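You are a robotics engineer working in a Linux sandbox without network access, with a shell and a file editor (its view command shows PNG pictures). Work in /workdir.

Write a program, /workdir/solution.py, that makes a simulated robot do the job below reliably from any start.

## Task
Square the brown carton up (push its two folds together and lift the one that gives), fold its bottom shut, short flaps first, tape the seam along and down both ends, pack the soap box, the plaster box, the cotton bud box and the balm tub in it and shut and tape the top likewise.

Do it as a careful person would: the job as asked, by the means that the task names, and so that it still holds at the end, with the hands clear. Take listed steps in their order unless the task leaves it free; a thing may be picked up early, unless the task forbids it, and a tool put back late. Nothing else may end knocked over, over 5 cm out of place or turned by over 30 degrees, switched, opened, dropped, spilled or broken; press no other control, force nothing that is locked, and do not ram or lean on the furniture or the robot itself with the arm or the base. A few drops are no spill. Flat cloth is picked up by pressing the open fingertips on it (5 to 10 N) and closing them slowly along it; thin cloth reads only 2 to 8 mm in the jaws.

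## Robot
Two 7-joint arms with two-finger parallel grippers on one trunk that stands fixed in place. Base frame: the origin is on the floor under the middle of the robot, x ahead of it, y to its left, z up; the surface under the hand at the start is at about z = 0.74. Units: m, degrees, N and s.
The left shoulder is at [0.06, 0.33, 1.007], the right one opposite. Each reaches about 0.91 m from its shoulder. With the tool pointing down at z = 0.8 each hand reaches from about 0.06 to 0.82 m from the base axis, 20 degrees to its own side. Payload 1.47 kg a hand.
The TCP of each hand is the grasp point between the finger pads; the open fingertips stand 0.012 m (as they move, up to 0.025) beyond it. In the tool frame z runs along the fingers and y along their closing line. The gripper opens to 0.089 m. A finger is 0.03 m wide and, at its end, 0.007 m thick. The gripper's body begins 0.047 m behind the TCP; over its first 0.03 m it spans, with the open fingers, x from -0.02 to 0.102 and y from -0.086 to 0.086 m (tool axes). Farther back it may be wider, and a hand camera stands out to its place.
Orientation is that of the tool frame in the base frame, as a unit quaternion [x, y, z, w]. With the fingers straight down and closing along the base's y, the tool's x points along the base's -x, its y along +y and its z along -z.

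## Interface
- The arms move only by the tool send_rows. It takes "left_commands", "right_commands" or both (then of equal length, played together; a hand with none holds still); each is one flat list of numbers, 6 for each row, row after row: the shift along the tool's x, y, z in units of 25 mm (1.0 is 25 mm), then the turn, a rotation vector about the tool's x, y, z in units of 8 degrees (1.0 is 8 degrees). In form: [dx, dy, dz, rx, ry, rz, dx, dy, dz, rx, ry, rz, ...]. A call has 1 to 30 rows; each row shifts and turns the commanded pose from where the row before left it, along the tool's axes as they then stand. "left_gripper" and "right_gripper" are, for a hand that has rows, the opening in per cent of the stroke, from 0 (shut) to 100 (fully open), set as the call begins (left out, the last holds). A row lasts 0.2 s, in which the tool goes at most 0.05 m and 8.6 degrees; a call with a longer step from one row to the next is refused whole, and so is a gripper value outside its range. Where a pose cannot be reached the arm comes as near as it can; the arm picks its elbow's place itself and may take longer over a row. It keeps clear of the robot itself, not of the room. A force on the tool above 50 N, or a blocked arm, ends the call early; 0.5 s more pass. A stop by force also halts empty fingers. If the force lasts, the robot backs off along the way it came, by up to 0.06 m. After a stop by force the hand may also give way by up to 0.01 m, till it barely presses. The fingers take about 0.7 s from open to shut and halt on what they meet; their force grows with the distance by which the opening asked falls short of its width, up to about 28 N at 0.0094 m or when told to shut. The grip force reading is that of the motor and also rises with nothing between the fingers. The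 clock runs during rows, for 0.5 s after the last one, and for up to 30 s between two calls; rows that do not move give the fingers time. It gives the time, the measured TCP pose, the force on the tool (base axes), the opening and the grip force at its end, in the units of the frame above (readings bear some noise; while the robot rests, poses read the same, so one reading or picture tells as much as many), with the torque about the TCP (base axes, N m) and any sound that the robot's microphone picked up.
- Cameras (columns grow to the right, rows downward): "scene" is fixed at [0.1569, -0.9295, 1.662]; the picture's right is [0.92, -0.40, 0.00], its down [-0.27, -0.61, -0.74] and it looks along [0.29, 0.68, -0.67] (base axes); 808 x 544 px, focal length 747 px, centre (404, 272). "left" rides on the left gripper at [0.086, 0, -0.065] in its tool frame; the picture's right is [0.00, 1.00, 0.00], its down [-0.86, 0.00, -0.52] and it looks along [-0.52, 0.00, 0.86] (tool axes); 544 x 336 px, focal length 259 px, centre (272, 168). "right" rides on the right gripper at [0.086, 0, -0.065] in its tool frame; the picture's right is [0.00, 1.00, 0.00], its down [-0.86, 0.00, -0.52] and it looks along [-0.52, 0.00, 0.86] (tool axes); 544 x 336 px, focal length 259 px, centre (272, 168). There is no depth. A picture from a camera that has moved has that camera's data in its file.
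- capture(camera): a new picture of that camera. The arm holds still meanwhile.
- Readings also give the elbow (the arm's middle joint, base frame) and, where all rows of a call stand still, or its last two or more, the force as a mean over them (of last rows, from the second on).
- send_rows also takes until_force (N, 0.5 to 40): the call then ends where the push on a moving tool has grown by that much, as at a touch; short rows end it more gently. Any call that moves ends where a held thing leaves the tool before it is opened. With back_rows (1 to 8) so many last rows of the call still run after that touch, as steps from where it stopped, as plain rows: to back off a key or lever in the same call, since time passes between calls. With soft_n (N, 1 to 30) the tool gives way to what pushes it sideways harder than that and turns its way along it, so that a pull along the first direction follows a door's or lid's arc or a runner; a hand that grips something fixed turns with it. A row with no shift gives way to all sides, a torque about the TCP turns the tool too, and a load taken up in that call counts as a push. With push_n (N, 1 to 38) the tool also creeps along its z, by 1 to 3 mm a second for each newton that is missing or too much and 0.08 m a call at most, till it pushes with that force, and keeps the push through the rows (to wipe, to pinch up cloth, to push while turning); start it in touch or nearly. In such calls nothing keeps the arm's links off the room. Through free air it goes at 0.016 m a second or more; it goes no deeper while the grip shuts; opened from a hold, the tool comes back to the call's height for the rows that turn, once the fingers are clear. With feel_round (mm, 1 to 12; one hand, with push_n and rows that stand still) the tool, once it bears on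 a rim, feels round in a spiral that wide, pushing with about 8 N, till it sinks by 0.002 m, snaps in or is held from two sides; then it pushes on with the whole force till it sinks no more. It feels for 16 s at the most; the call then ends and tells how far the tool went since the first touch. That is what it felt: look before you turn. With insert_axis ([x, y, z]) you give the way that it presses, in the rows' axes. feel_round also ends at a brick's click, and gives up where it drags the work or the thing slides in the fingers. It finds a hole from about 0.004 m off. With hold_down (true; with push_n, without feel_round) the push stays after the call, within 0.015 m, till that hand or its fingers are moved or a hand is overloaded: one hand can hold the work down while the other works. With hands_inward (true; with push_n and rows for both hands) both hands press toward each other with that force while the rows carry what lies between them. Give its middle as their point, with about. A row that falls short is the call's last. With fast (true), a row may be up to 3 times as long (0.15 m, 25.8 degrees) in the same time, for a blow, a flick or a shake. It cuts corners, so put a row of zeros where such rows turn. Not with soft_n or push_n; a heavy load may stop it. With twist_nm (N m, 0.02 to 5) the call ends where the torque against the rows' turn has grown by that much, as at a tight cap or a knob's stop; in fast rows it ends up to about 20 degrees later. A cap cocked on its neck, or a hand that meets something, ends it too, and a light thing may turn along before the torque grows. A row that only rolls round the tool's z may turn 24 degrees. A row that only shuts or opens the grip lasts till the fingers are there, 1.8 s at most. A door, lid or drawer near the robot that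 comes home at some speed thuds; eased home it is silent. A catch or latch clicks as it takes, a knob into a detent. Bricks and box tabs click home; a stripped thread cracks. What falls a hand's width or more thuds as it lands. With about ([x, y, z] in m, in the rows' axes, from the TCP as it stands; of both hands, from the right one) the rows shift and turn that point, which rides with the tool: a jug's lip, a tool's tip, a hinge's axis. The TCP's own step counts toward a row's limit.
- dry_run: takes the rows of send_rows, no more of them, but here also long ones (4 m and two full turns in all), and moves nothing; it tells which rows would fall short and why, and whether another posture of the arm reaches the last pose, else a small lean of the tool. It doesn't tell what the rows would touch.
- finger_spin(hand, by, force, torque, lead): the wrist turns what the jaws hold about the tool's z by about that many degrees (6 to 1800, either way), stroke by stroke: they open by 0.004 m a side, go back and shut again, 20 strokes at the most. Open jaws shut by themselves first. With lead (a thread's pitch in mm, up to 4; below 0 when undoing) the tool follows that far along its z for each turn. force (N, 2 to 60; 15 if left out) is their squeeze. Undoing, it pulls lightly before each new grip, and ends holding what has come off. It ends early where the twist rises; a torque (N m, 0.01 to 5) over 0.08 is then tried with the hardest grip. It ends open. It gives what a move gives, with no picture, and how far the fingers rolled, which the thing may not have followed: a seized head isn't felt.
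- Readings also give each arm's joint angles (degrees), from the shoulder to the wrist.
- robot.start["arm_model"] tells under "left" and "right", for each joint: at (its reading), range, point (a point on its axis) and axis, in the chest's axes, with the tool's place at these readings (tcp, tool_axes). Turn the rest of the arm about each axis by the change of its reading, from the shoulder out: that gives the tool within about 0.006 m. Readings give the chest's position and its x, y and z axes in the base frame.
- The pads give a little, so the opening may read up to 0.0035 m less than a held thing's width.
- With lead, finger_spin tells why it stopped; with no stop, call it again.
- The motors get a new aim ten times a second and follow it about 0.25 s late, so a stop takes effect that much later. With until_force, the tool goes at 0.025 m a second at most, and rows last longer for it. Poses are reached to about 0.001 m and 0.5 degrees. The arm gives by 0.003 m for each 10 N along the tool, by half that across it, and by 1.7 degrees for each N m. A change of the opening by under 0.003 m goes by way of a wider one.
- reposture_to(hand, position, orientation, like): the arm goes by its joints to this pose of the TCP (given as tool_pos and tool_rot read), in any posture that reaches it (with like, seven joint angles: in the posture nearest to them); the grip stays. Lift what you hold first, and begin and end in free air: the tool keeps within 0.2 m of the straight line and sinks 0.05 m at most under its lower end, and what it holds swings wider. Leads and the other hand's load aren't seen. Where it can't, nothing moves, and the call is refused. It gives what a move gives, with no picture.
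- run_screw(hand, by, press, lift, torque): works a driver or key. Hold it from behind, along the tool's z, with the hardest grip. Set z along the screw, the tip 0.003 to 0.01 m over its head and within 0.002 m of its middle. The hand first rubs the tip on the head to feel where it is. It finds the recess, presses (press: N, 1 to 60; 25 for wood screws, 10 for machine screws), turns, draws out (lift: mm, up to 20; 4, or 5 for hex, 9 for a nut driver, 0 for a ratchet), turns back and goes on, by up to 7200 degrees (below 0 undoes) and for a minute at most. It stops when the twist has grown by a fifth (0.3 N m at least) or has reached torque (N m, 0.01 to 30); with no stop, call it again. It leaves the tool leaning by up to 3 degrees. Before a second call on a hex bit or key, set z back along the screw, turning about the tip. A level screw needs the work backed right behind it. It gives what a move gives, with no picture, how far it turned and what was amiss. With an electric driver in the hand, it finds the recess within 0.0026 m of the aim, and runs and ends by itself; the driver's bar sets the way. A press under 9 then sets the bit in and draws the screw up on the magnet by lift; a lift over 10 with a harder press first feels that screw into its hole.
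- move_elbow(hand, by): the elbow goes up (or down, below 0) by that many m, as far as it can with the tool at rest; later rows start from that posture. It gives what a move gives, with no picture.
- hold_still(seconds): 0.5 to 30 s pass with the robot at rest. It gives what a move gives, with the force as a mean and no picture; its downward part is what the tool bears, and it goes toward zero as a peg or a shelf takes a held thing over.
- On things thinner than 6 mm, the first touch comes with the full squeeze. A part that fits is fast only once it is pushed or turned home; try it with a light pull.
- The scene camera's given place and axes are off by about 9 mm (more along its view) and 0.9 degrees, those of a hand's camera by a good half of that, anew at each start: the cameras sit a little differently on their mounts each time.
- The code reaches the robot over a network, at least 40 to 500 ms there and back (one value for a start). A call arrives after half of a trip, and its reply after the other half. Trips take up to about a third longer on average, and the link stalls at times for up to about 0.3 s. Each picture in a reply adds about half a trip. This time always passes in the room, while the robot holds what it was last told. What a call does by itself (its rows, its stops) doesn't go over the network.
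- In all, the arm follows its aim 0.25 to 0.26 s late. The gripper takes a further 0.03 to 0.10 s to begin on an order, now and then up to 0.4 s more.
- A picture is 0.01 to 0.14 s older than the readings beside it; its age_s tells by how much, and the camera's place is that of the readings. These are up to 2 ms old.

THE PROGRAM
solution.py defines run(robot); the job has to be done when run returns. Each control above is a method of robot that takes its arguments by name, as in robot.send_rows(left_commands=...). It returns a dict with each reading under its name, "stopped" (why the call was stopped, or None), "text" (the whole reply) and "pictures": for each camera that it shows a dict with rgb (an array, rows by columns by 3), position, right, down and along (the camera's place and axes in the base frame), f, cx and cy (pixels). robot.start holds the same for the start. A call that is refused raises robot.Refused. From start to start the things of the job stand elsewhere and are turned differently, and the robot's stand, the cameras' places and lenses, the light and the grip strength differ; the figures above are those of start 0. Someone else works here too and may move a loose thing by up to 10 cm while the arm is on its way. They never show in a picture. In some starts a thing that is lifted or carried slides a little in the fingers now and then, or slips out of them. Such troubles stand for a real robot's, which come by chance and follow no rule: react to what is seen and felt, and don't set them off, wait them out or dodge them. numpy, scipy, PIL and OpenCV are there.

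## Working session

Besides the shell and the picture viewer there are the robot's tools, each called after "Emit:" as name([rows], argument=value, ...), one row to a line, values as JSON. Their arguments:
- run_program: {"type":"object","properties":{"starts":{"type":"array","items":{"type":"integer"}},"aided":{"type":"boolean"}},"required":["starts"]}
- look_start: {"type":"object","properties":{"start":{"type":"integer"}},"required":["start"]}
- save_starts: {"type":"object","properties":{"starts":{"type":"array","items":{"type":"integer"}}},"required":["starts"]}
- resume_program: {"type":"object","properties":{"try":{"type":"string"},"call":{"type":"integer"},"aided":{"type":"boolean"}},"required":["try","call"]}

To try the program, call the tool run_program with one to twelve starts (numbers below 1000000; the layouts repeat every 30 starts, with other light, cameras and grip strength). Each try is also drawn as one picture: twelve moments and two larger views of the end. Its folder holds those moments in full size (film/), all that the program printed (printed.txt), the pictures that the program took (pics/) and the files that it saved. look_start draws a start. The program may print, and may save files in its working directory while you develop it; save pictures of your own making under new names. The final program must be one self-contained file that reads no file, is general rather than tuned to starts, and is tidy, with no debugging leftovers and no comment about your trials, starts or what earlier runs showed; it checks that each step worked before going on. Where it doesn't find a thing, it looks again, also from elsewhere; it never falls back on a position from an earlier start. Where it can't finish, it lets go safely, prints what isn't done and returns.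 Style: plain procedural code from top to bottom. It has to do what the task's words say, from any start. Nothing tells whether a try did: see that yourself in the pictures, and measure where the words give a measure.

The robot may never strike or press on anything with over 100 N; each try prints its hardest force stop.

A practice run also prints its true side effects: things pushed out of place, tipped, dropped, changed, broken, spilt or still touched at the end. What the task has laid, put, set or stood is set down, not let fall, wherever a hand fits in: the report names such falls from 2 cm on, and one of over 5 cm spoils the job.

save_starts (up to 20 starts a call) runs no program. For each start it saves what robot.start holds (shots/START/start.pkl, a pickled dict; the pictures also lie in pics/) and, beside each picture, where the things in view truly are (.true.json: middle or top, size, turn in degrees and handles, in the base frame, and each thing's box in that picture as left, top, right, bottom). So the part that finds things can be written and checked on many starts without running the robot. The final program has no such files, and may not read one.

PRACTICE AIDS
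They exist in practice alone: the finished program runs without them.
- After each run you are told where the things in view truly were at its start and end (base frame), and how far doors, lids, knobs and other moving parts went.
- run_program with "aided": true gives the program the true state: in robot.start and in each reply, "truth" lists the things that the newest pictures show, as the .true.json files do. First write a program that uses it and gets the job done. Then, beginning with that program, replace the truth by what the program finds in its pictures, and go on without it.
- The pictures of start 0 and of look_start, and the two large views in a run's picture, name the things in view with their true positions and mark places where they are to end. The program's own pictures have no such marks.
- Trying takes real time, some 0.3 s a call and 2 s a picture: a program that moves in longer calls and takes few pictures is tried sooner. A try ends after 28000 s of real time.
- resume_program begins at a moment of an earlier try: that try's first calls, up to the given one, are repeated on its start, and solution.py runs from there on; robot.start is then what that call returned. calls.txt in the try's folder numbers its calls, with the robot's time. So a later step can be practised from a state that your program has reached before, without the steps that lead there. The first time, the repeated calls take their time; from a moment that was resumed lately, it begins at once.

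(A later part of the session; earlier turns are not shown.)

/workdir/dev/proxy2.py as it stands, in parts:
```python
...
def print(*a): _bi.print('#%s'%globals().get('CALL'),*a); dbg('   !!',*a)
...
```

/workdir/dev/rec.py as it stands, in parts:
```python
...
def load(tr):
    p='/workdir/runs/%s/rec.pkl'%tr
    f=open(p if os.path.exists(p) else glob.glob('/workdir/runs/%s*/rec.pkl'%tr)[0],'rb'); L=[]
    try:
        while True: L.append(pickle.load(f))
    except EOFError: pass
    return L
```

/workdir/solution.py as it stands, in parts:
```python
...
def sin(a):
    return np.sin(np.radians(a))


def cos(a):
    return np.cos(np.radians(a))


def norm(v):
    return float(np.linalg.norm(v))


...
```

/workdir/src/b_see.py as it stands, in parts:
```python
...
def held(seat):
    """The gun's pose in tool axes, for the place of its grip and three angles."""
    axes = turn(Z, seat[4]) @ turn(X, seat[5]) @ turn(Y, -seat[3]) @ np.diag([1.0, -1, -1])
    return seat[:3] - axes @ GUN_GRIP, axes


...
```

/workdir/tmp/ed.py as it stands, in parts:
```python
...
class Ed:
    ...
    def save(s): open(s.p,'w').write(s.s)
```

Emit:
run_program(starts=[156,160], aided=true)

```text
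start 156: the program ran to its end; ended at 1128 s after 571 calls; force stops 0; side effects: none; picture: runs/067_start156/film.png
truly, at the start (base frame, m): brown carton middle [0.471, -0.055, 0.742], turned -90.0 degrees; soap box middle [0.424, 0.255, 0.761], turned -90.0 degrees; brown carton inside top [0.426, -0.055, 0.818], turned -90.0 degrees; plaster box middle [0.424, 0.165, 0.759], turned -90.0 degrees; cotton bud box middle [0.546, 0.255, 0.763], turned -90.0 degrees; balm tub middle [0.546, 0.165, 0.762], turned -90.0 degrees; goods board middle [0.486, 0.21, 0.744], turned -90.0 degrees; brown carton back wall middle [0.471, -0.205, 0.751], turned to 178.0 degrees (shut 90.0, open 0.0); brown carton back bottom flap middle [0.382, -0.205, 0.751], turned to 0.0 degrees (shut 90.0, open 0.0); brown carton left wall middle [0.471, -0.02, 0.748], turned to 2.0 degrees (shut 90.0, open 0.0); brown carton front bottom flap middle [0.382, -0.055, 0.742], turned to 0.0 degrees (shut 90.0, open 0.0); brown carton left bottom flap middle [0.386, -0.02, 0.748], turned to 0.0 degrees (shut 90.0, open 0.0); brown carton right wall middle [0.471, -0.24, 0.744], turned to 2.0 degrees (shut 90.0, open 0.0); brown carton back top flap middle [0.56, -0.205, 0.751], turned to 0.0 degrees (shut 90.0, open 0.0); brown carton right bottom flap middle [0.386, -0.24, 0.744], turned to -0.0 degrees (shut 90.0, open 0.0); brown carton front top flap middle [0.56, -0.055, 0.742], turned to 0.0 degrees (shut 90.0, open 0.0)
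truly, at the end (base frame, m): brown carton middle [0.49, -0.088, 0.792], turned -91.0 degrees; brown carton left top flap middle [0.414, -0.014, 0.839], turned to 90.0 degrees (shut 90.0, open 0.0); brown carton right top flap middle [0.412, -0.161, 0.839], turned to 90.0 degrees (shut 90.0, open 0.0); brown carton left wall middle [0.414, 0.024, 0.792], turned to 89.7 degrees (shut 90.0, open 0.0); brown carton right wall middle [0.412, -0.2, 0.792], turned to 89.7 degrees (shut 90.0, open 0.0); goods board middle [0.486, 0.21, 0.744], turned -90.0 degrees; brown carton front top flap middle [0.451, -0.088, 0.843], turned to 90.3 degrees (shut 90.0, open 0.0); brown carton back top flap middle [0.374, -0.088, 0.843], turned to 90.3 degrees (shut 90.0, open 0.0); red tape gun middle [0.529, -0.473, 0.769], turned 14.0 degrees; brown carton back wall middle [0.336, -0.087, 0.792], turned to 90.3 degrees (shut 90.0, open 0.0)
truly, parts that move: brown carton back wall turns from 90 (shut) to 0 (open) degrees: 178 at the start, 45 to 178 on the way, 90.3 at the end; brown carton back bottom flap turns from 90 (shut) to 0 (open) degrees: 0 at the start, 0 to 90.3 on the way, 90 at the end; brown carton left wall turns from 90 (shut) to 0 (open) degrees: 2 at the start, 2 to 135 on the way, 89.7 at the end; brown carton front bottom flap turns from 90 (shut) to 0 (open) degrees: 0 at the start, 0 to 90.3 on the way, 90 at the end; brown carton left bottom flap turns from 90 (shut) to 0 (open) degrees: 0 at the start, 0 to 141.2 on the way, 89.7 at the end; brown carton right wall turns from 90 (shut) to 0 (open) degrees: 2 at the start, 2 to 135 on the way, 89.7 at the end; brown carton back top flap turns from 90 (shut) to 0 (open) degrees: 0 at the start, -3.4 to 90.3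 on the way, 90.3 at the end; brown carton right bottom flap turns from 90 (shut) to 0 (open) degrees: -0 at the start, -0 to 142.4 on the way, 89.7 at the end
#242 Trouble: a thing slipped out of the left hand
#503 Trouble: a thing slipped out of the right hand
#526 Trouble: a thing slipped out of the right hand
calls 571

start 160: the program ran to its end; ended at 964 s after 487 calls; force stops 0; side effects: none; picture: runs/067_start160/film.png
truly, at the start (base frame, m): soap box middle [0.304, 0.429, 0.761], turned -89.0 degrees; brown carton inside top [0.326, -0.005, 0.818], turned -90.0 degrees; plaster box middle [0.306, 0.339, 0.759], turned -89.0 degrees; cotton bud box middle [0.426, 0.431, 0.763], turned -89.0 degrees; balm tub middle [0.428, 0.341, 0.762], turned -89.0 degrees; goods board middle [0.367, 0.385, 0.744], turned -89.0 degrees; brown carton left wall middle [0.371, 0.03, 0.748], turned to 2.0 degrees (shut 90.0, open 0.0); brown carton left top flap middle [0.456, 0.03, 0.748], turned to 0.0 degrees (shut 90.0, open 0.0); brown carton front top flap middle [0.46, -0.005, 0.742], turned to 0.0 degrees (shut 90.0, open 0.0); brown carton left bottom flap middle [0.286, 0.03, 0.748], turned to 0.0 degrees (shut 90.0, open 0.0); brown carton front bottom flap middle [0.282, -0.005, 0.742], turned to 0.0 degrees (shut 90.0, open 0.0); brown carton back wall middle [0.371, -0.155, 0.751], turned to 178.0 degrees (shut 90.0, open 0.0); brown carton back top flap middle [0.46, -0.155, 0.751], turned to 0.0 degrees (shut 90.0, open 0.0); brown carton back bottom flap middle [0.282, -0.155, 0.751], turned to 0.0 degrees (shut 90.0, open 0.0); brown carton right wall middle [0.371, -0.19, 0.744], turned to 2.0 degrees (shut 90.0,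 open 0.0); brown carton right top flap middle [0.456, -0.19, 0.744], turned to -0.0 degrees (shut 90.0, open 0.0)
truly, at the end (base frame, m): brown carton middle [0.486, -0.088, 0.792], turned -93.0 degrees; brown carton right top flap middle [0.406, -0.159, 0.839], turned to 90.0 degrees (shut 90.0, open 0.0); brown carton left top flap middle [0.412, -0.012, 0.839], turned to 90.0 degrees (shut 90.0, open 0.0); brown carton right wall middle [0.404, -0.197, 0.792], turned to 89.9 degrees (shut 90.0, open 0.0); brown carton left wall middle [0.414, 0.027, 0.792], turned to 89.9 degrees (shut 90.0, open 0.0); brown carton back top flap middle [0.37, -0.083, 0.843], turned to 90.3 degrees (shut 90.0, open 0.0); brown carton front top flap middle [0.448, -0.087, 0.843], turned to 90.3 degrees (shut 90.0, open 0.0); red tape gun middle [0.522, -0.426, 0.769], turned 17.0 degrees; brown carton back wall middle [0.332, -0.082, 0.792], turned to 90.1 degrees (shut 90.0, open 0.0); goods board middle [0.367, 0.385, 0.744], turned -89.0 degrees; leaflet middle [0.718, -0.075, 0.873], turned -81.0 degrees
truly, parts that move: brown carton left wall turns from 90 (shut) to 0 (open) degrees: 2 at the start, 2 to 135 on the way, 89.9 at the end; brown carton left top flap turns from 90 (shut) to 0 (open) degrees: 0 at the start, 0 to 136.5 on the way, 90 at the end; brown carton front top flap turns from 90 (shut) to 0 (open) degrees: 0 at the start, -1 to 90.3 on the way, 90.3 at the end; brown carton left bottom flap turns from 90 (shut) to 0 (open) degrees: 0 at the start, 0 to 141.3 on the way, 89.7 at the end; brown carton front bottom flap turns from 90 (shut) to 0 (open) degrees: 0 at the start, 0 to 90.3 on the way, 90 at the end; brown carton back wall turns from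 90 (shut) to 0 (open) degrees: 178 at the start, 45 to 178 on the way, 90.1 at the end; brown carton back top flap turns from 90 (shut) to 0 (open) degrees: 0 at the start, -3 to 90.3 on the way, 90.3 at the end; brown carton back bottom flap turns from 90 (shut) to 0 (open) degrees: 0 at the start, 0 to 90.3 on the way, 90 at the end
calls 487
```

```bash
cd /workdir; ls runs/066_start156/pics | grep png | tail -28 | tr '\n' ' '; echo; sed -n 276,300p runs/066_start156/calls.txt | tr '\n' ';'; cat > dev/pics.py <<'E'
# pics.py try cols n1,n2,...: montage of a try's own pictures
import sys,glob
from PIL import Image, ImageDraw
d=glob.glob('/workdir/runs/%s*'%sys.argv[1])[0]; c=int(sys.argv[2]); F=[f for n in sys.argv[3].split(',') for f in sorted(glob.glob(d+'/pics/%03d_*.png'%int(n)))]
w=min(544,1400//c); h=w*336//544; M=Image.new('RGB',(c*w,-(-len(F)//c)*h))
for i,f in enumerate(F):
    im=Image.open(f).convert('RGB').resize((w,h),Image.LANCZOS); ImageDraw.Draw(im).text((2,2),f.split('/')[-1],fill=(0,0,255)); M.paste(im,(i%c*w,i//c*h))
M.save('/workdir/tmp/m.png')
E
echo; ls runs/066_start160/pics | grep png | tail -45 | tr '\n' ' '
```

```text
278_right.png 295_left.png 300_left.png 303_left.png 312_left.png 313_right.png 327_left.png 334_left.png 338_right.png 341_left.png 343_left.png 347_left.png 350_right.png 353_left.png 357_left.png 360_right.png 363_left.png 365_left.png 368_left.png 372_right.png 375_left.png 379_left.png 382_right.png 385_left.png 387_left.png 390_left.png 393_right.png 397_left.png 
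276 560.5 s send_rows;277 564.5 s send_rows;278 565.7 s send_rows;279 567.1 s send_rows;280 568.4 s send_rows;281 570.4 s send_rows;282 572.3 s send_rows;283 574.1 s send_rows;284 575.9 s send_rows;285 578.9 s send_rows;286 579.9 s send_rows;287 581.6 s send_rows;288 581.7 s capture;289 583.4 s send_rows;290 584.8 s send_rows;291 586.0 s send_rows;292 587.7 s reposture_to;293 589.4 s reposture_to;294 591.2 s send_rows;295 591.3 s capture;296 593.6 s reposture_to;297 595.7 s reposture_to;298 597.5 s send_rows;299 597.6 s capture;300 602.6 s reposture_to;
341_right.png 355_left.png 359_left.png 362_left.png 371_left.png 372_right.png 385_left.png 396_left.png 397_right.png 406_left.png 407_right.png 413_left.png 414_right.png 424_left.png 428_right.png 432_left.png 433_right.png 443_left.png 447_right.png 452_left.png 453_right.png 463_left.png 467_right.png 474_left.png 475_right.png 484_left.png 485_right.png 494_left.png 495_right.png 506_left.png 509_right.png 513_left.png 514_right.png 524_left.png 528_right.png 533_left.png 534_right.png 544_left.png 548_right.png 555_left.png 556_right.png 565_left.png 566_right.png 575_left.png 576_right.png 
```

```bash
cd /workdir; python dev/pics.py 066_start156 3 295,300,303,312,313,327,334,341,343
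```

```text
(no output)
```

View /workdir/tmp/m.png

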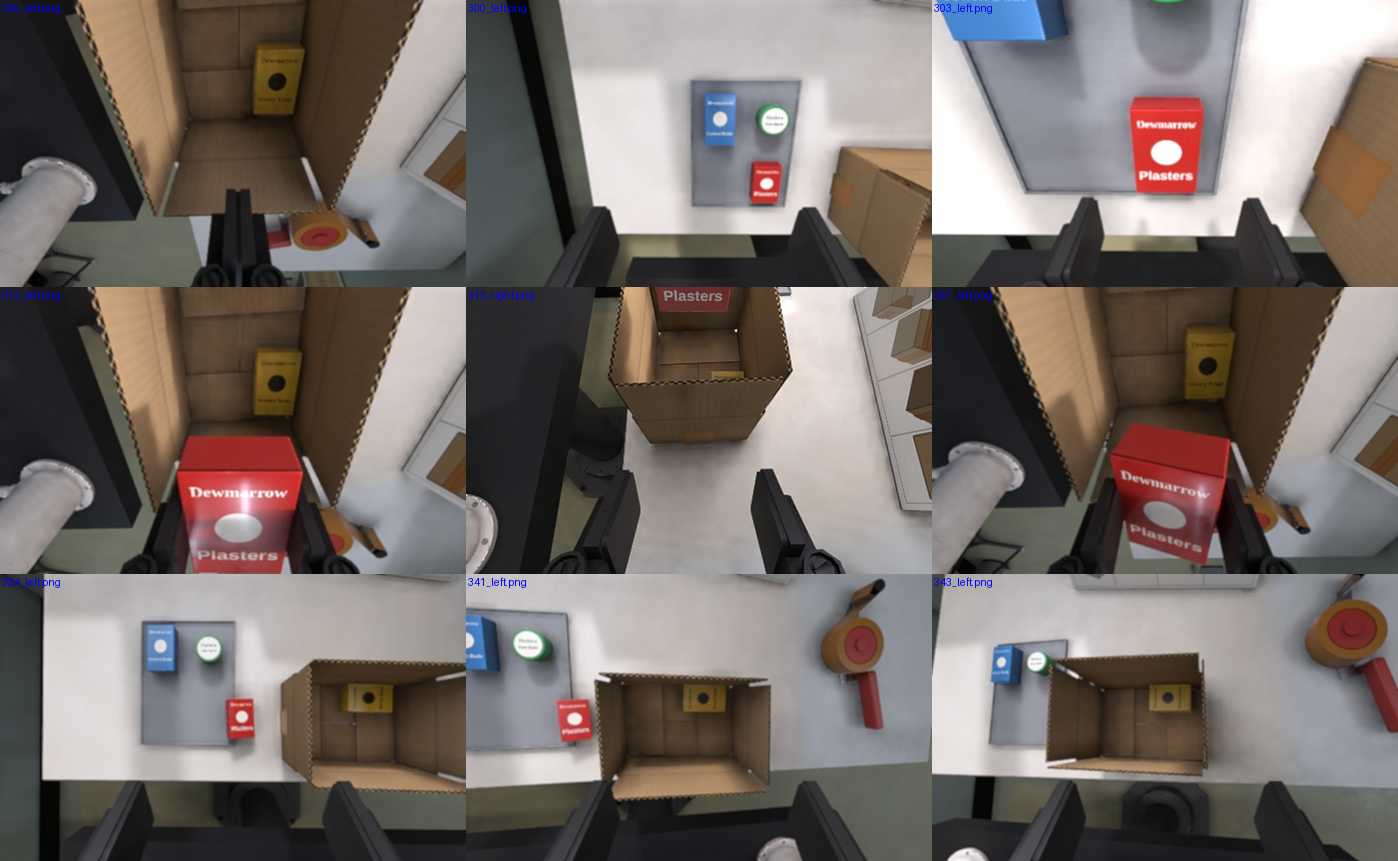

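```bash
cd /workdir; ls runs/066_start160/pics | grep png | tail -56 | head -14 | tr '\n' ' '; python dev/pics.py 066_start160 3 $(ls runs/066_start160/pics | grep left.png | cut -c1-3 | awk '$1>290 && $1<398' | tr '\n' ',' | sed 's/,$//')
```

```text
274_left.png 275_right.png 292_left.png 297_left.png 300_left.png 309_left.png 310_right.png 323_left.png 329_left.png 332_left.png 340_left.png 341_right.png 355_left.png 359_left.png 
```

View /workdir/tmp/m.png

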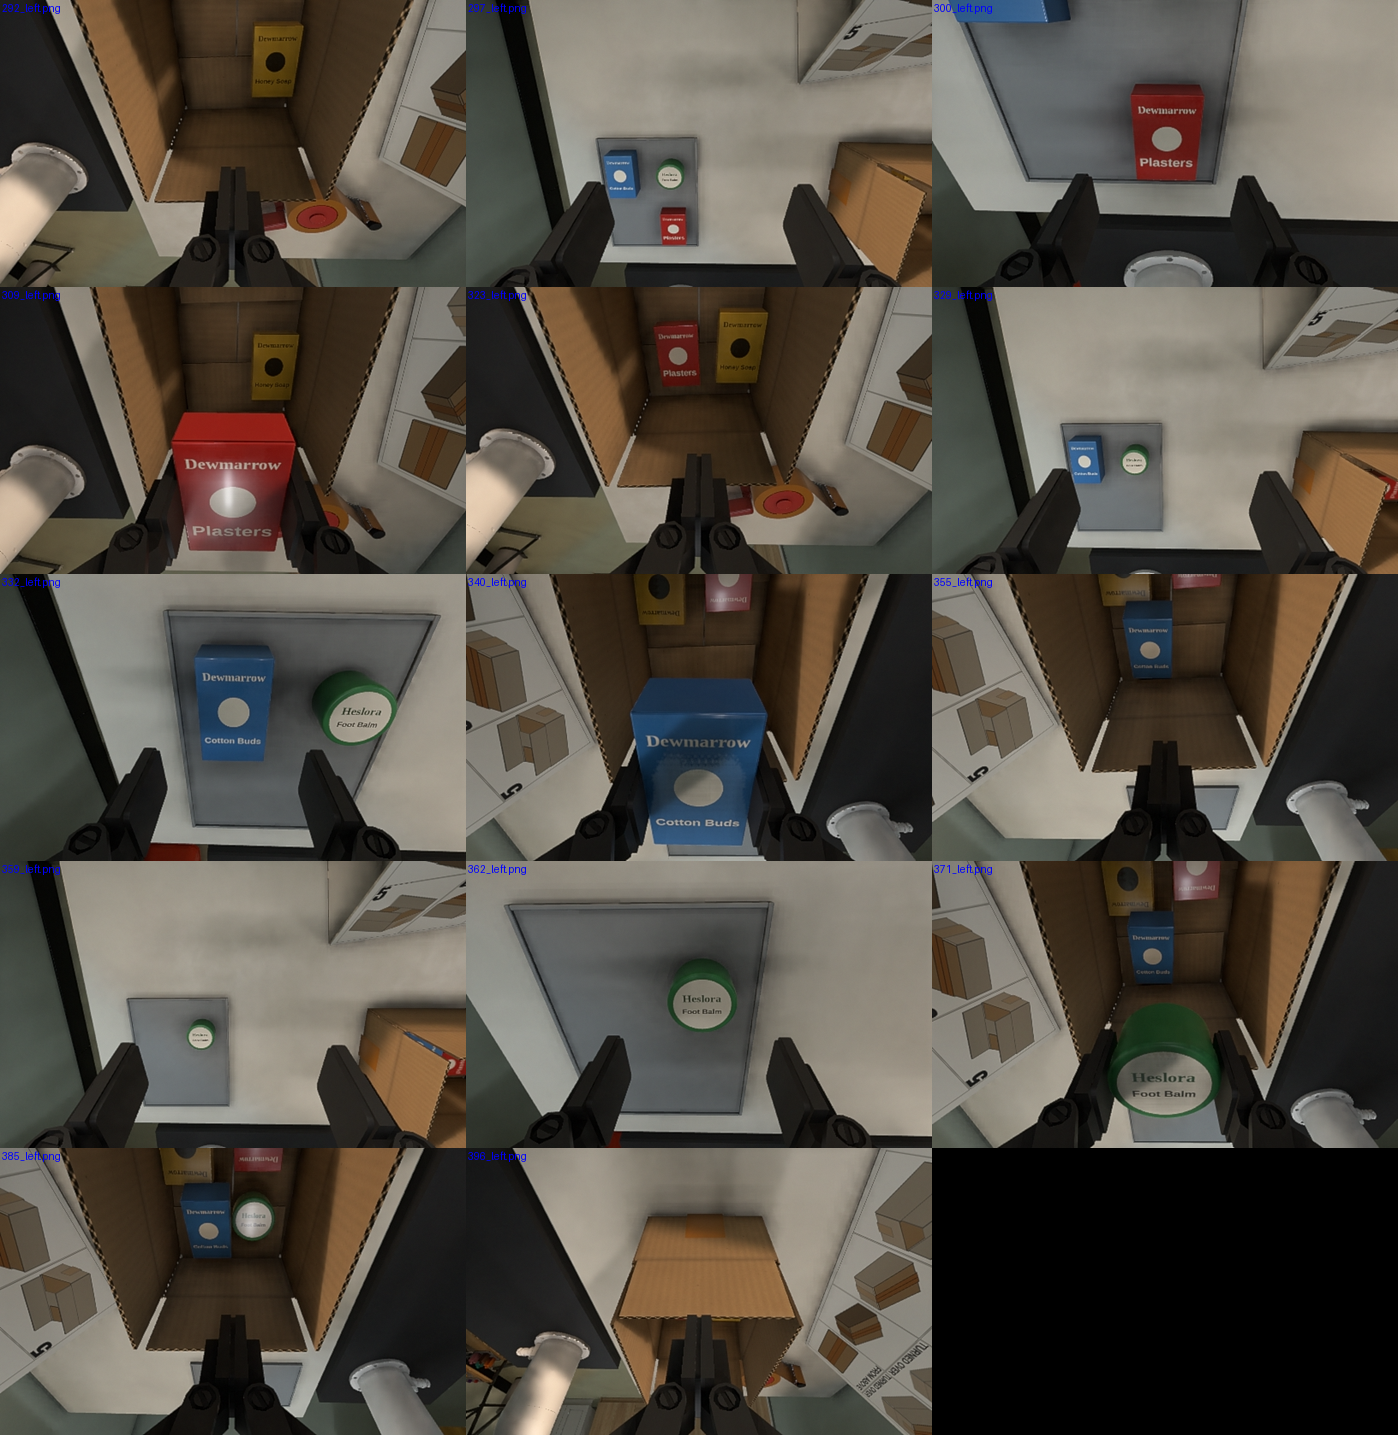

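```bash
cd /workdir; cat dev/rec.py; cat > dev/packs.py <<'E'
# packs.py glob...: where the goods truly sit in the fingers and in the carton
import sys,glob; sys.path.insert(0,'/workdir/dev')
from rec import load
import numpy as np, re
from scipy.spatial.transform import Rotation as R
N=['soap box','plaster box','cotton bud box','balm tub']
for g in sys.argv[1:]:
  for d in sorted(glob.glob('/workdir/runs/%s*'%g)):
    L=load(d.split('/')[-1]); o=[]; k=-1; held=None; rel=None
    for i,e in enumerate(L[1:]):
        fr=[f[0] for f in e[3]]
        if 'pack' not in fr or isinstance(e[2],tuple): continue
        T={t['name']:t for t in e[2].get('truth',[])}
        if e[0]!='capture': last=e[2]
        if 'release' in fr: rel=(last['left_tool_pos'][2],L[i][2]['left_contact_force'] if 'left_contact_force' in L[i][2] else 0)
        if e[0]=='capture' and e[1]['camera']=='left' and 'see_carton' in fr:
            p=np.array(last['left_tool_pos']); A=R.from_quat(last['left_tool_rot']).as_matrix()
            n=min([n for n in N if n in T],key=lambda n:np.linalg.norm(T[n]['centre']-p)); held=(n,(T[n]['centre']-p)@A); box=e[4]['box']
        if e[0]=='capture' and fr[-1]=='pack' and held and held[0] in T and 'brown carton inside top' in T or e[0]=='capture' and fr[-1]=='pack' and held and held[0] in T:
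            b=T.get('brown carton inside top') or T.get('brown carton inside'); box=e[4]['box']
            if b: mid=np.array(b['centre']); y=np.radians(b['yaw']+90); v=np.array([np.cos(y),np.sin(y),0]); u=np.cross([0,0,1],v)
            else: mid,u,v=box['mid'],box['u'],box['v']
            t=T[held[0]]; a=np.array(t['centre'])-mid
            o.append('%s h%+d/%d r%d u%d v%d y%d t%d'%(held[0][:2],held[1][0]*1e3,held[1][2]*1e3,rel[0]*1e3,abs(a@u)*1e3,a@v*1e3,0 if 'tub' in held[0] else (t['yaw']-np.degrees(np.arctan2(v[1],v[0]))+90)%180-90,t['tilt']))
    print(d.split('start')[-1],' | '.join(o))
E
python dev/packs.py 058 065 067
```

```text
import pickle,glob,os
def load(tr):
    p='/workdir/runs/%s/rec.pkl'%tr
    f=open(p if os.path.exists(p) else glob.glob('/workdir/runs/%s*/rec.pkl'%tr)[0],'rb'); L=[]
    try:
        while True: L.append(pickle.load(f))
    except EOFError: pass
    return LTraceback (most recent call last):
  File "/workdir/dev/packs.py", line 21, in <module>
    if b: mid=np.array(b['centre']); y=np.radians(b['yaw']+90); v=np.array([np.cos(y),np.sin(y),0]); u=np.cross([0,0,1],v)
                       ~^^^^^^^^^^
KeyError: 'centre'
```

```bash
cd /workdir; sed -i "s/mid=np.array(b\['centre'\])/mid=np.array(b.get('centre') or b['top'])/" dev/packs.py; python dev/packs.py 058 065 067
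```

```text
120 so h+0/15 r784 u44 v46 y0 t0 | pl h+0/18 r785 u46 v-25 y0 t0 | co h+0/16 r786 u42 v45 y1 t0 | ba h+0/14 r783 u40 v-21 y0 t0
122 so h-2/17 r785 u48 v45 y-1 t0 | pl h-3/16 r783 u52 v-24 y3 t0 | co h-2/15 r785 u43 v45 y2 t0 | ba h+1/14 r784 u38 v-23 y0 t0
125 so h-1/17 r786 u50 v45 y-3 t0 | pl h-3/17 r784 u52 v-25 y-2 t0 | co h-2/15 r786 u44 v47 y0 t0 | ba h+0/15 r784 u40 v-21 y0 t0
127 so h+3/16 r785 u41 v45 y0 t0 | pl h-2/20 r785 u49 v-24 y0 t0 | co h+0/13 r784 u42 v47 y1 t0 | ba h+0/14 r782 u40 v-23 y0 t0
129 so h+1/15 r784 u44 v45 y-1 t0 | pl h+0/26 r792 u47 v-26 y1 t0 | co h-1/14 r784 u43 v46 y1 t0 | ba h+0/15 r783 u39 v-22 y0 t0
131 so h+1/14 r785 u44 v43 y-1 t0 | pl h+0/20 r785 u46 v-24 y0 t0 | co h+1/15 r785 u41 v46 y1 t0 | ba h+2/14 r784 u39 v-22 y0 t0
132 so h+0/15 r784 u43 v43 y-1 t0 | pl h+0/18 r784 u46 v-23 y-2 t0 | co h+0/14 r785 u45 v47 y1 t0 | ba h+1/14 r784 u40 v-22 y0 t0
133 so h+1/15 r783 u40 v44 y1 t0 | pl h-1/19 r786 u50 v-26 y0 t0 | co h+0/15 r786 u44 v45 y1 t0 | ba h+1/13 r783 u39 v-22 y0 t0
134 so h+0/15 r784 u44 v44 y0 t0 | pl h+0/19 r785 u47 v-23 y1 t0 | co h-2/13 r783 u43 v46 y2 t0 | ba h+0/15 r784 u40 v-22 y0 t0
135 so h+0/17 r793 u50 v44 y-2 t0 | pl h-2/19 r786 u51 v-25 y-1 t0 | co h-3/14 r785 u45 v47 y1 t0 | ba h-1/14 r784 u43 v-22 y0 t0
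136 so h+0/16 r785 u44 v43 y-1 t0 | pl h+0/20 r787 u48 v-25 y-2 t0 | co h+0/14 r784 u41 v46 y1 t0 | ba h+2/15 r789 u38 v-24 y0 t0
138 so h+0/16 r785 u43 v46 y0 t0 | pl h-1/17 r783 u49 v-24 y4 t0 | co h-3/14 r784 u45 v48 y1 t0 | ba h-1/12 r781 u41 v-23 y0 t0
139 so h+0/17 r786 u45 v45 y-1 t0 | pl h+0/17 r783 u49 v-24 y0 t0 | co h-1/15 r785 u43 v47 y1 t0 | ba h+0/14 r784 u39 v-22 y0 t0
140 so h+0/17 r786 u46 v44 y0 t0 | pl h-1/20 r786 u48 v-25 y0 t0 | co h+0/13 r784 u41 v47 y1 t0 | ba h+3/14 r783 u38 v-22 y0 t0
141 so h+0/16 r785 u47 v45 y-2 t0 | pl h+0/19 r786 u48 v-24 y-1 t0 | co h-2/17 r788 u45 v46 y1 t0 | ba h+0/15 r784 u42 v-22 y0 t0
148 so h+2/18 r785 u42 v44 y0 t0 | pl h+2/20 r786 u46 v-24 y1 t0 | co h+1/16 r785 u41 v46 y1 t0 | ba h+3/13 r783 u36 v-22 y0 t0
149 so h+0/16 r785 u45 v45 y-2 t0 | pl h+2/16 r790 u47 v-26 y-2 t0 | co h+0/15 r786 u39 v48 y0 t0 | ba h+2/15 r784 u38 v-22 y0 t0
156 so h+0/22 r793 u46 v43 y-1 t0 | pl h-3/20 r786 u51 v-24 y-1 t0 | co h-1/18 r788 u46 v46 y3 t0 | ba h+1/14 r784 u41 v-23 y0 t0
160 so h+2/16 r791 u41 v44 y1 t0 | pl h+0/18 r784 u49 v-23 y2 t0 | co h-1/14 r785 u44 v46 y2 t0 | ba h+0/14 r783 u39 v-22 y0 t0
```

```bash
cd /workdir; sed -n 296,335p runs/066_start156/calls.txt | cut -d' ' -f1,4 | tr '\n' ';'; echo; cat runs/066_start156/pics/341_left.json | cut -c1-600; python - <<'E'
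import json,glob
for f in sorted(glob.glob('/workdir/runs/066_start156/pics/3[3-6]*.json')):
    j=json.load(open(f)); print(f[-14:],[round(x,3) for x in j['position']],[round(x,2) for x in j['along']])
E
```

```text
296 reposture_to;297 reposture_to;298 send_rows;299 capture;300 reposture_to;301 reposture_to;302 capture;303 reposture_to;304 capture;305 reposture_to;306 send_rows;307 capture;308 reposture_to;309 send_rows;310 capture;311 reposture_to;312 reposture_to;313 capture;314 reposture_to;315 send_rows;316 capture;317 reposture_to;318 send_rows;319 capture;320 reposture_to;321 reposture_to;322 capture;323 reposture_to;324 capture;325 reposture_to;326 send_rows;327 capture;328 reposture_to;329 send_rows;330 capture;331 reposture_to;332 reposture_to;333 capture;334 reposture_to;335 send_rows;
{"position": [0.4577, -0.0599, 1.2005], "right": [-0.0031, -0.987, 0.161], "down": [-0.9938, 0.0209, 0.1092], "along": [-0.1111, -0.1597, -0.9809], "f": 259.4, "cx": 272.0, "cy": 168.0, "age_s": 0.019}
/334_left.json [0.41, 0.114, 1.19] [-0.0, 0.0, -1.0]
338_right.json [0.408, -0.285, 1.19] [-0.0, -0.01, -1.0]
/341_left.json [0.458, -0.06, 1.2] [-0.11, -0.16, -0.98]
/343_left.json [0.359, -0.2, 1.2] [0.11, 0.16, -0.98]
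/347_left.json [0.409, 0.109, 1.191] [0.0, 0.0, -1.0]
350_right.json [0.409, -0.291, 1.19] [-0.0, 0.0, -1.0]
/353_left.json [0.397, -0.106, 1.201] [-0.1, -0.17, -0.98]
/357_left.json [0.41, 0.11, 1.19] [-0.0, -0.0, -1.0]
360_right.json [0.408, -0.291, 1.19] [-0.0, 0.0, -1.0]
/363_left.json [0.402, -0.053, 1.202] [-0.12, -0.16, -0.98]
/365_left.json [0.302, -0.192, 1.201] [0.11, 0.16, -0.98]
/368_left.json [0.409, 0.11, 1.191] [0.0, -0.0, -1.0]
```

```bash
cd /workdir; for f in runs/05[5-9]*/log.txt runs/06[57]*/log.txt; do grep -B4 '!! Trouble: a thing slipped' $f | grep -E '^#' | awk -v f=$(dirname $f | cut -c6-) '{n=substr($1,2)+0; if(p!="" && n>last+3) print f, p; p=$0; last=n} END{if(p!="")print f,p}' | sed 's/ B\[.*l[0-9na,-]* / /' | cut -c1-190; done
```

```text
055_start34 #181 shut_and_tape>return_gun:941 t400 L[518,4,1020] F[-0,0,-1] w59 tap[586,-548,769] y-2 t0
055_start34 #354 pack:1169 t714 L[484,110,998] F[-1,0,-0] w44 bal[481,45,769] y170 t101 <thud>
055_start53 #237 pack:1167 t479 L[716,349,982] F[0,0,1] w44 soa[731,347,761] y99 t0 <thud>
056_start114 #396 lift_gun>grip:260 t790 L[400,-116,868] F[-3,2,14] w61 R[550,-460,994] F[-0,-1,0] w0 B[406,-87,792] y-2 W90 up s90,90 l90,90
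057_start123 #110 lift_gun>grip:260 t256 L[405,-166,942] F[-1,1,13] w58 R[543,-472,994] F[1,-0,-1] w0
058_start125 #405 bring_gun>advance:302 t964 L[489,-111,868] F[-2,1,12] w60 soa[546,-134,762] y-2 t0
058_start131 #239 pack:1186 t581 R[433,-311,972] F[0,0,-1] w60
059_start125 #405 bring_gun>advance:302 t964 L[489,-111,868] F[-2,1,12] w60 soa[546,-134,762] y-2 t0
059_start125 #543 bring_gun>advance:302 t1349 L[493,-114,873] F[-2,-1,5] w60 STOP row 1 (right hand): the held thing left the tool; the comma
065_start149 #240 pack>take_good:1186 t489 R[433,-311,973] F[1,0,0] w60
065_start149 #505 shut_and_tape>return_gun:972 t966 L[425,55,1020] F[1,0,0] w59
067_start156 #242 pack:1202 t501 L[405,258,978] F[0,0,-0] w41 soa[409,257,761] y-90 t0 <thud>
067_start156 #503 shut_and_tape>return_gun:972 t988 R[559,-481,1051] F[-1,1,1] w0 tap[495,-455,769] y24 t0 <snap>
067_start156 #526 fetch_gun>set_down:1402 t1039 R[460,-495,961] F[0,-0,-0] w0 tap[608,-490,770] y50 t4 <thud>
```

```bash
cd /workdir; cat > dev/flaps.py <<'E'
import sys,glob; sys.path.insert(0,'/workdir/dev')
from rec import load
import numpy as np
for g in sys.argv[1:]:
  for d in sorted(glob.glob('/workdir/runs/%s*'%g)):
    L=load(d.split('/')[-1]); o=[]
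    for i,e in enumerate(L[1:],1):
        if isinstance(e[2],tuple): continue
        fr=[f[0] for f in e[3]]
        if 'fold_short_flaps' in fr and e[0]=='hold_still': o.append('| hold F%.0f,%.0f'%tuple(np.linalg.norm(e[2][h+'_contact_force']) for h in('left','right')))
        if 'fold_long_flaps' in fr and 'approach_work' in fr and e[0]=='capture' and e[1]['camera']=='right':
            end='top' if e[4]['box']['stance']=='upright' else 'bottom'; T={t['name']:t for x in L[i-1:i+1] for t in x[2].get('truth',[])}
            o.append(','.join('%.0f'%T.get('brown carton %s %s flap'%(n,end),{}).get('now',-1) for n in('left','right')))
        if 'fold_short_flaps' in fr and e[0]=='capture' and L[i+1][0]!='capture' and 'fold_short_flaps' not in [f[0] for f in L[i+1][3]]: o.append('seen%s'%np.round(L[i+1][4]['box']['top' if e[4]['box']['stance']=='upright' else 'bottom'][:2]).astype(int))
    print(d.split('start')[-1],' '.join(o))
E
python dev/flaps.py 065 067
```

```text
132 | hold F1,2 seen[86 86] 86,86 | hold F2,2 seen[86 86] 83,84
133 | hold F3,3 seen[86 87] 86,86 | hold F3,3 seen[86 86] 84,82
134 | hold F2,2 seen[86 86] 86,86 | hold F2,2 seen[86 86] 82,84
135 | hold F2,3 seen[86 86] 86,87 | hold F2,2 seen[86 86] 83,83
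136 | hold F2,3 seen[86 85] 86,86 89,89 | hold F3,2 seen[86 86] 82,83
138 | hold F3,3 seen[87 87] 86,86 | hold F2,3 seen[86 86] 84,83
139 | hold F2,2 seen[87 86] 86,87 | hold F3,2 seen[86 86] 83,83
140 | hold F2,3 seen[86 86] 86,86 | hold F3,3 seen[86 86] 84,83
141 | hold F3,2 seen[87 86] 86,87 | hold F1,4 seen[86 86] 84,83
148 | hold F2,3 seen[86 87] 86,86 | hold F2,3 seen[86 86] 83,83
149 | hold F3,3 seen[86 87] 86,87 | hold F2,3 seen[86 86] 82,84
156 | hold F2,3 seen[86 86] 86,86 | hold F1,3 seen[86 86] 84,83
160 | hold F3,2 seen[87 86] 86,87 | hold F2,2 seen[86 86] 83,83
```

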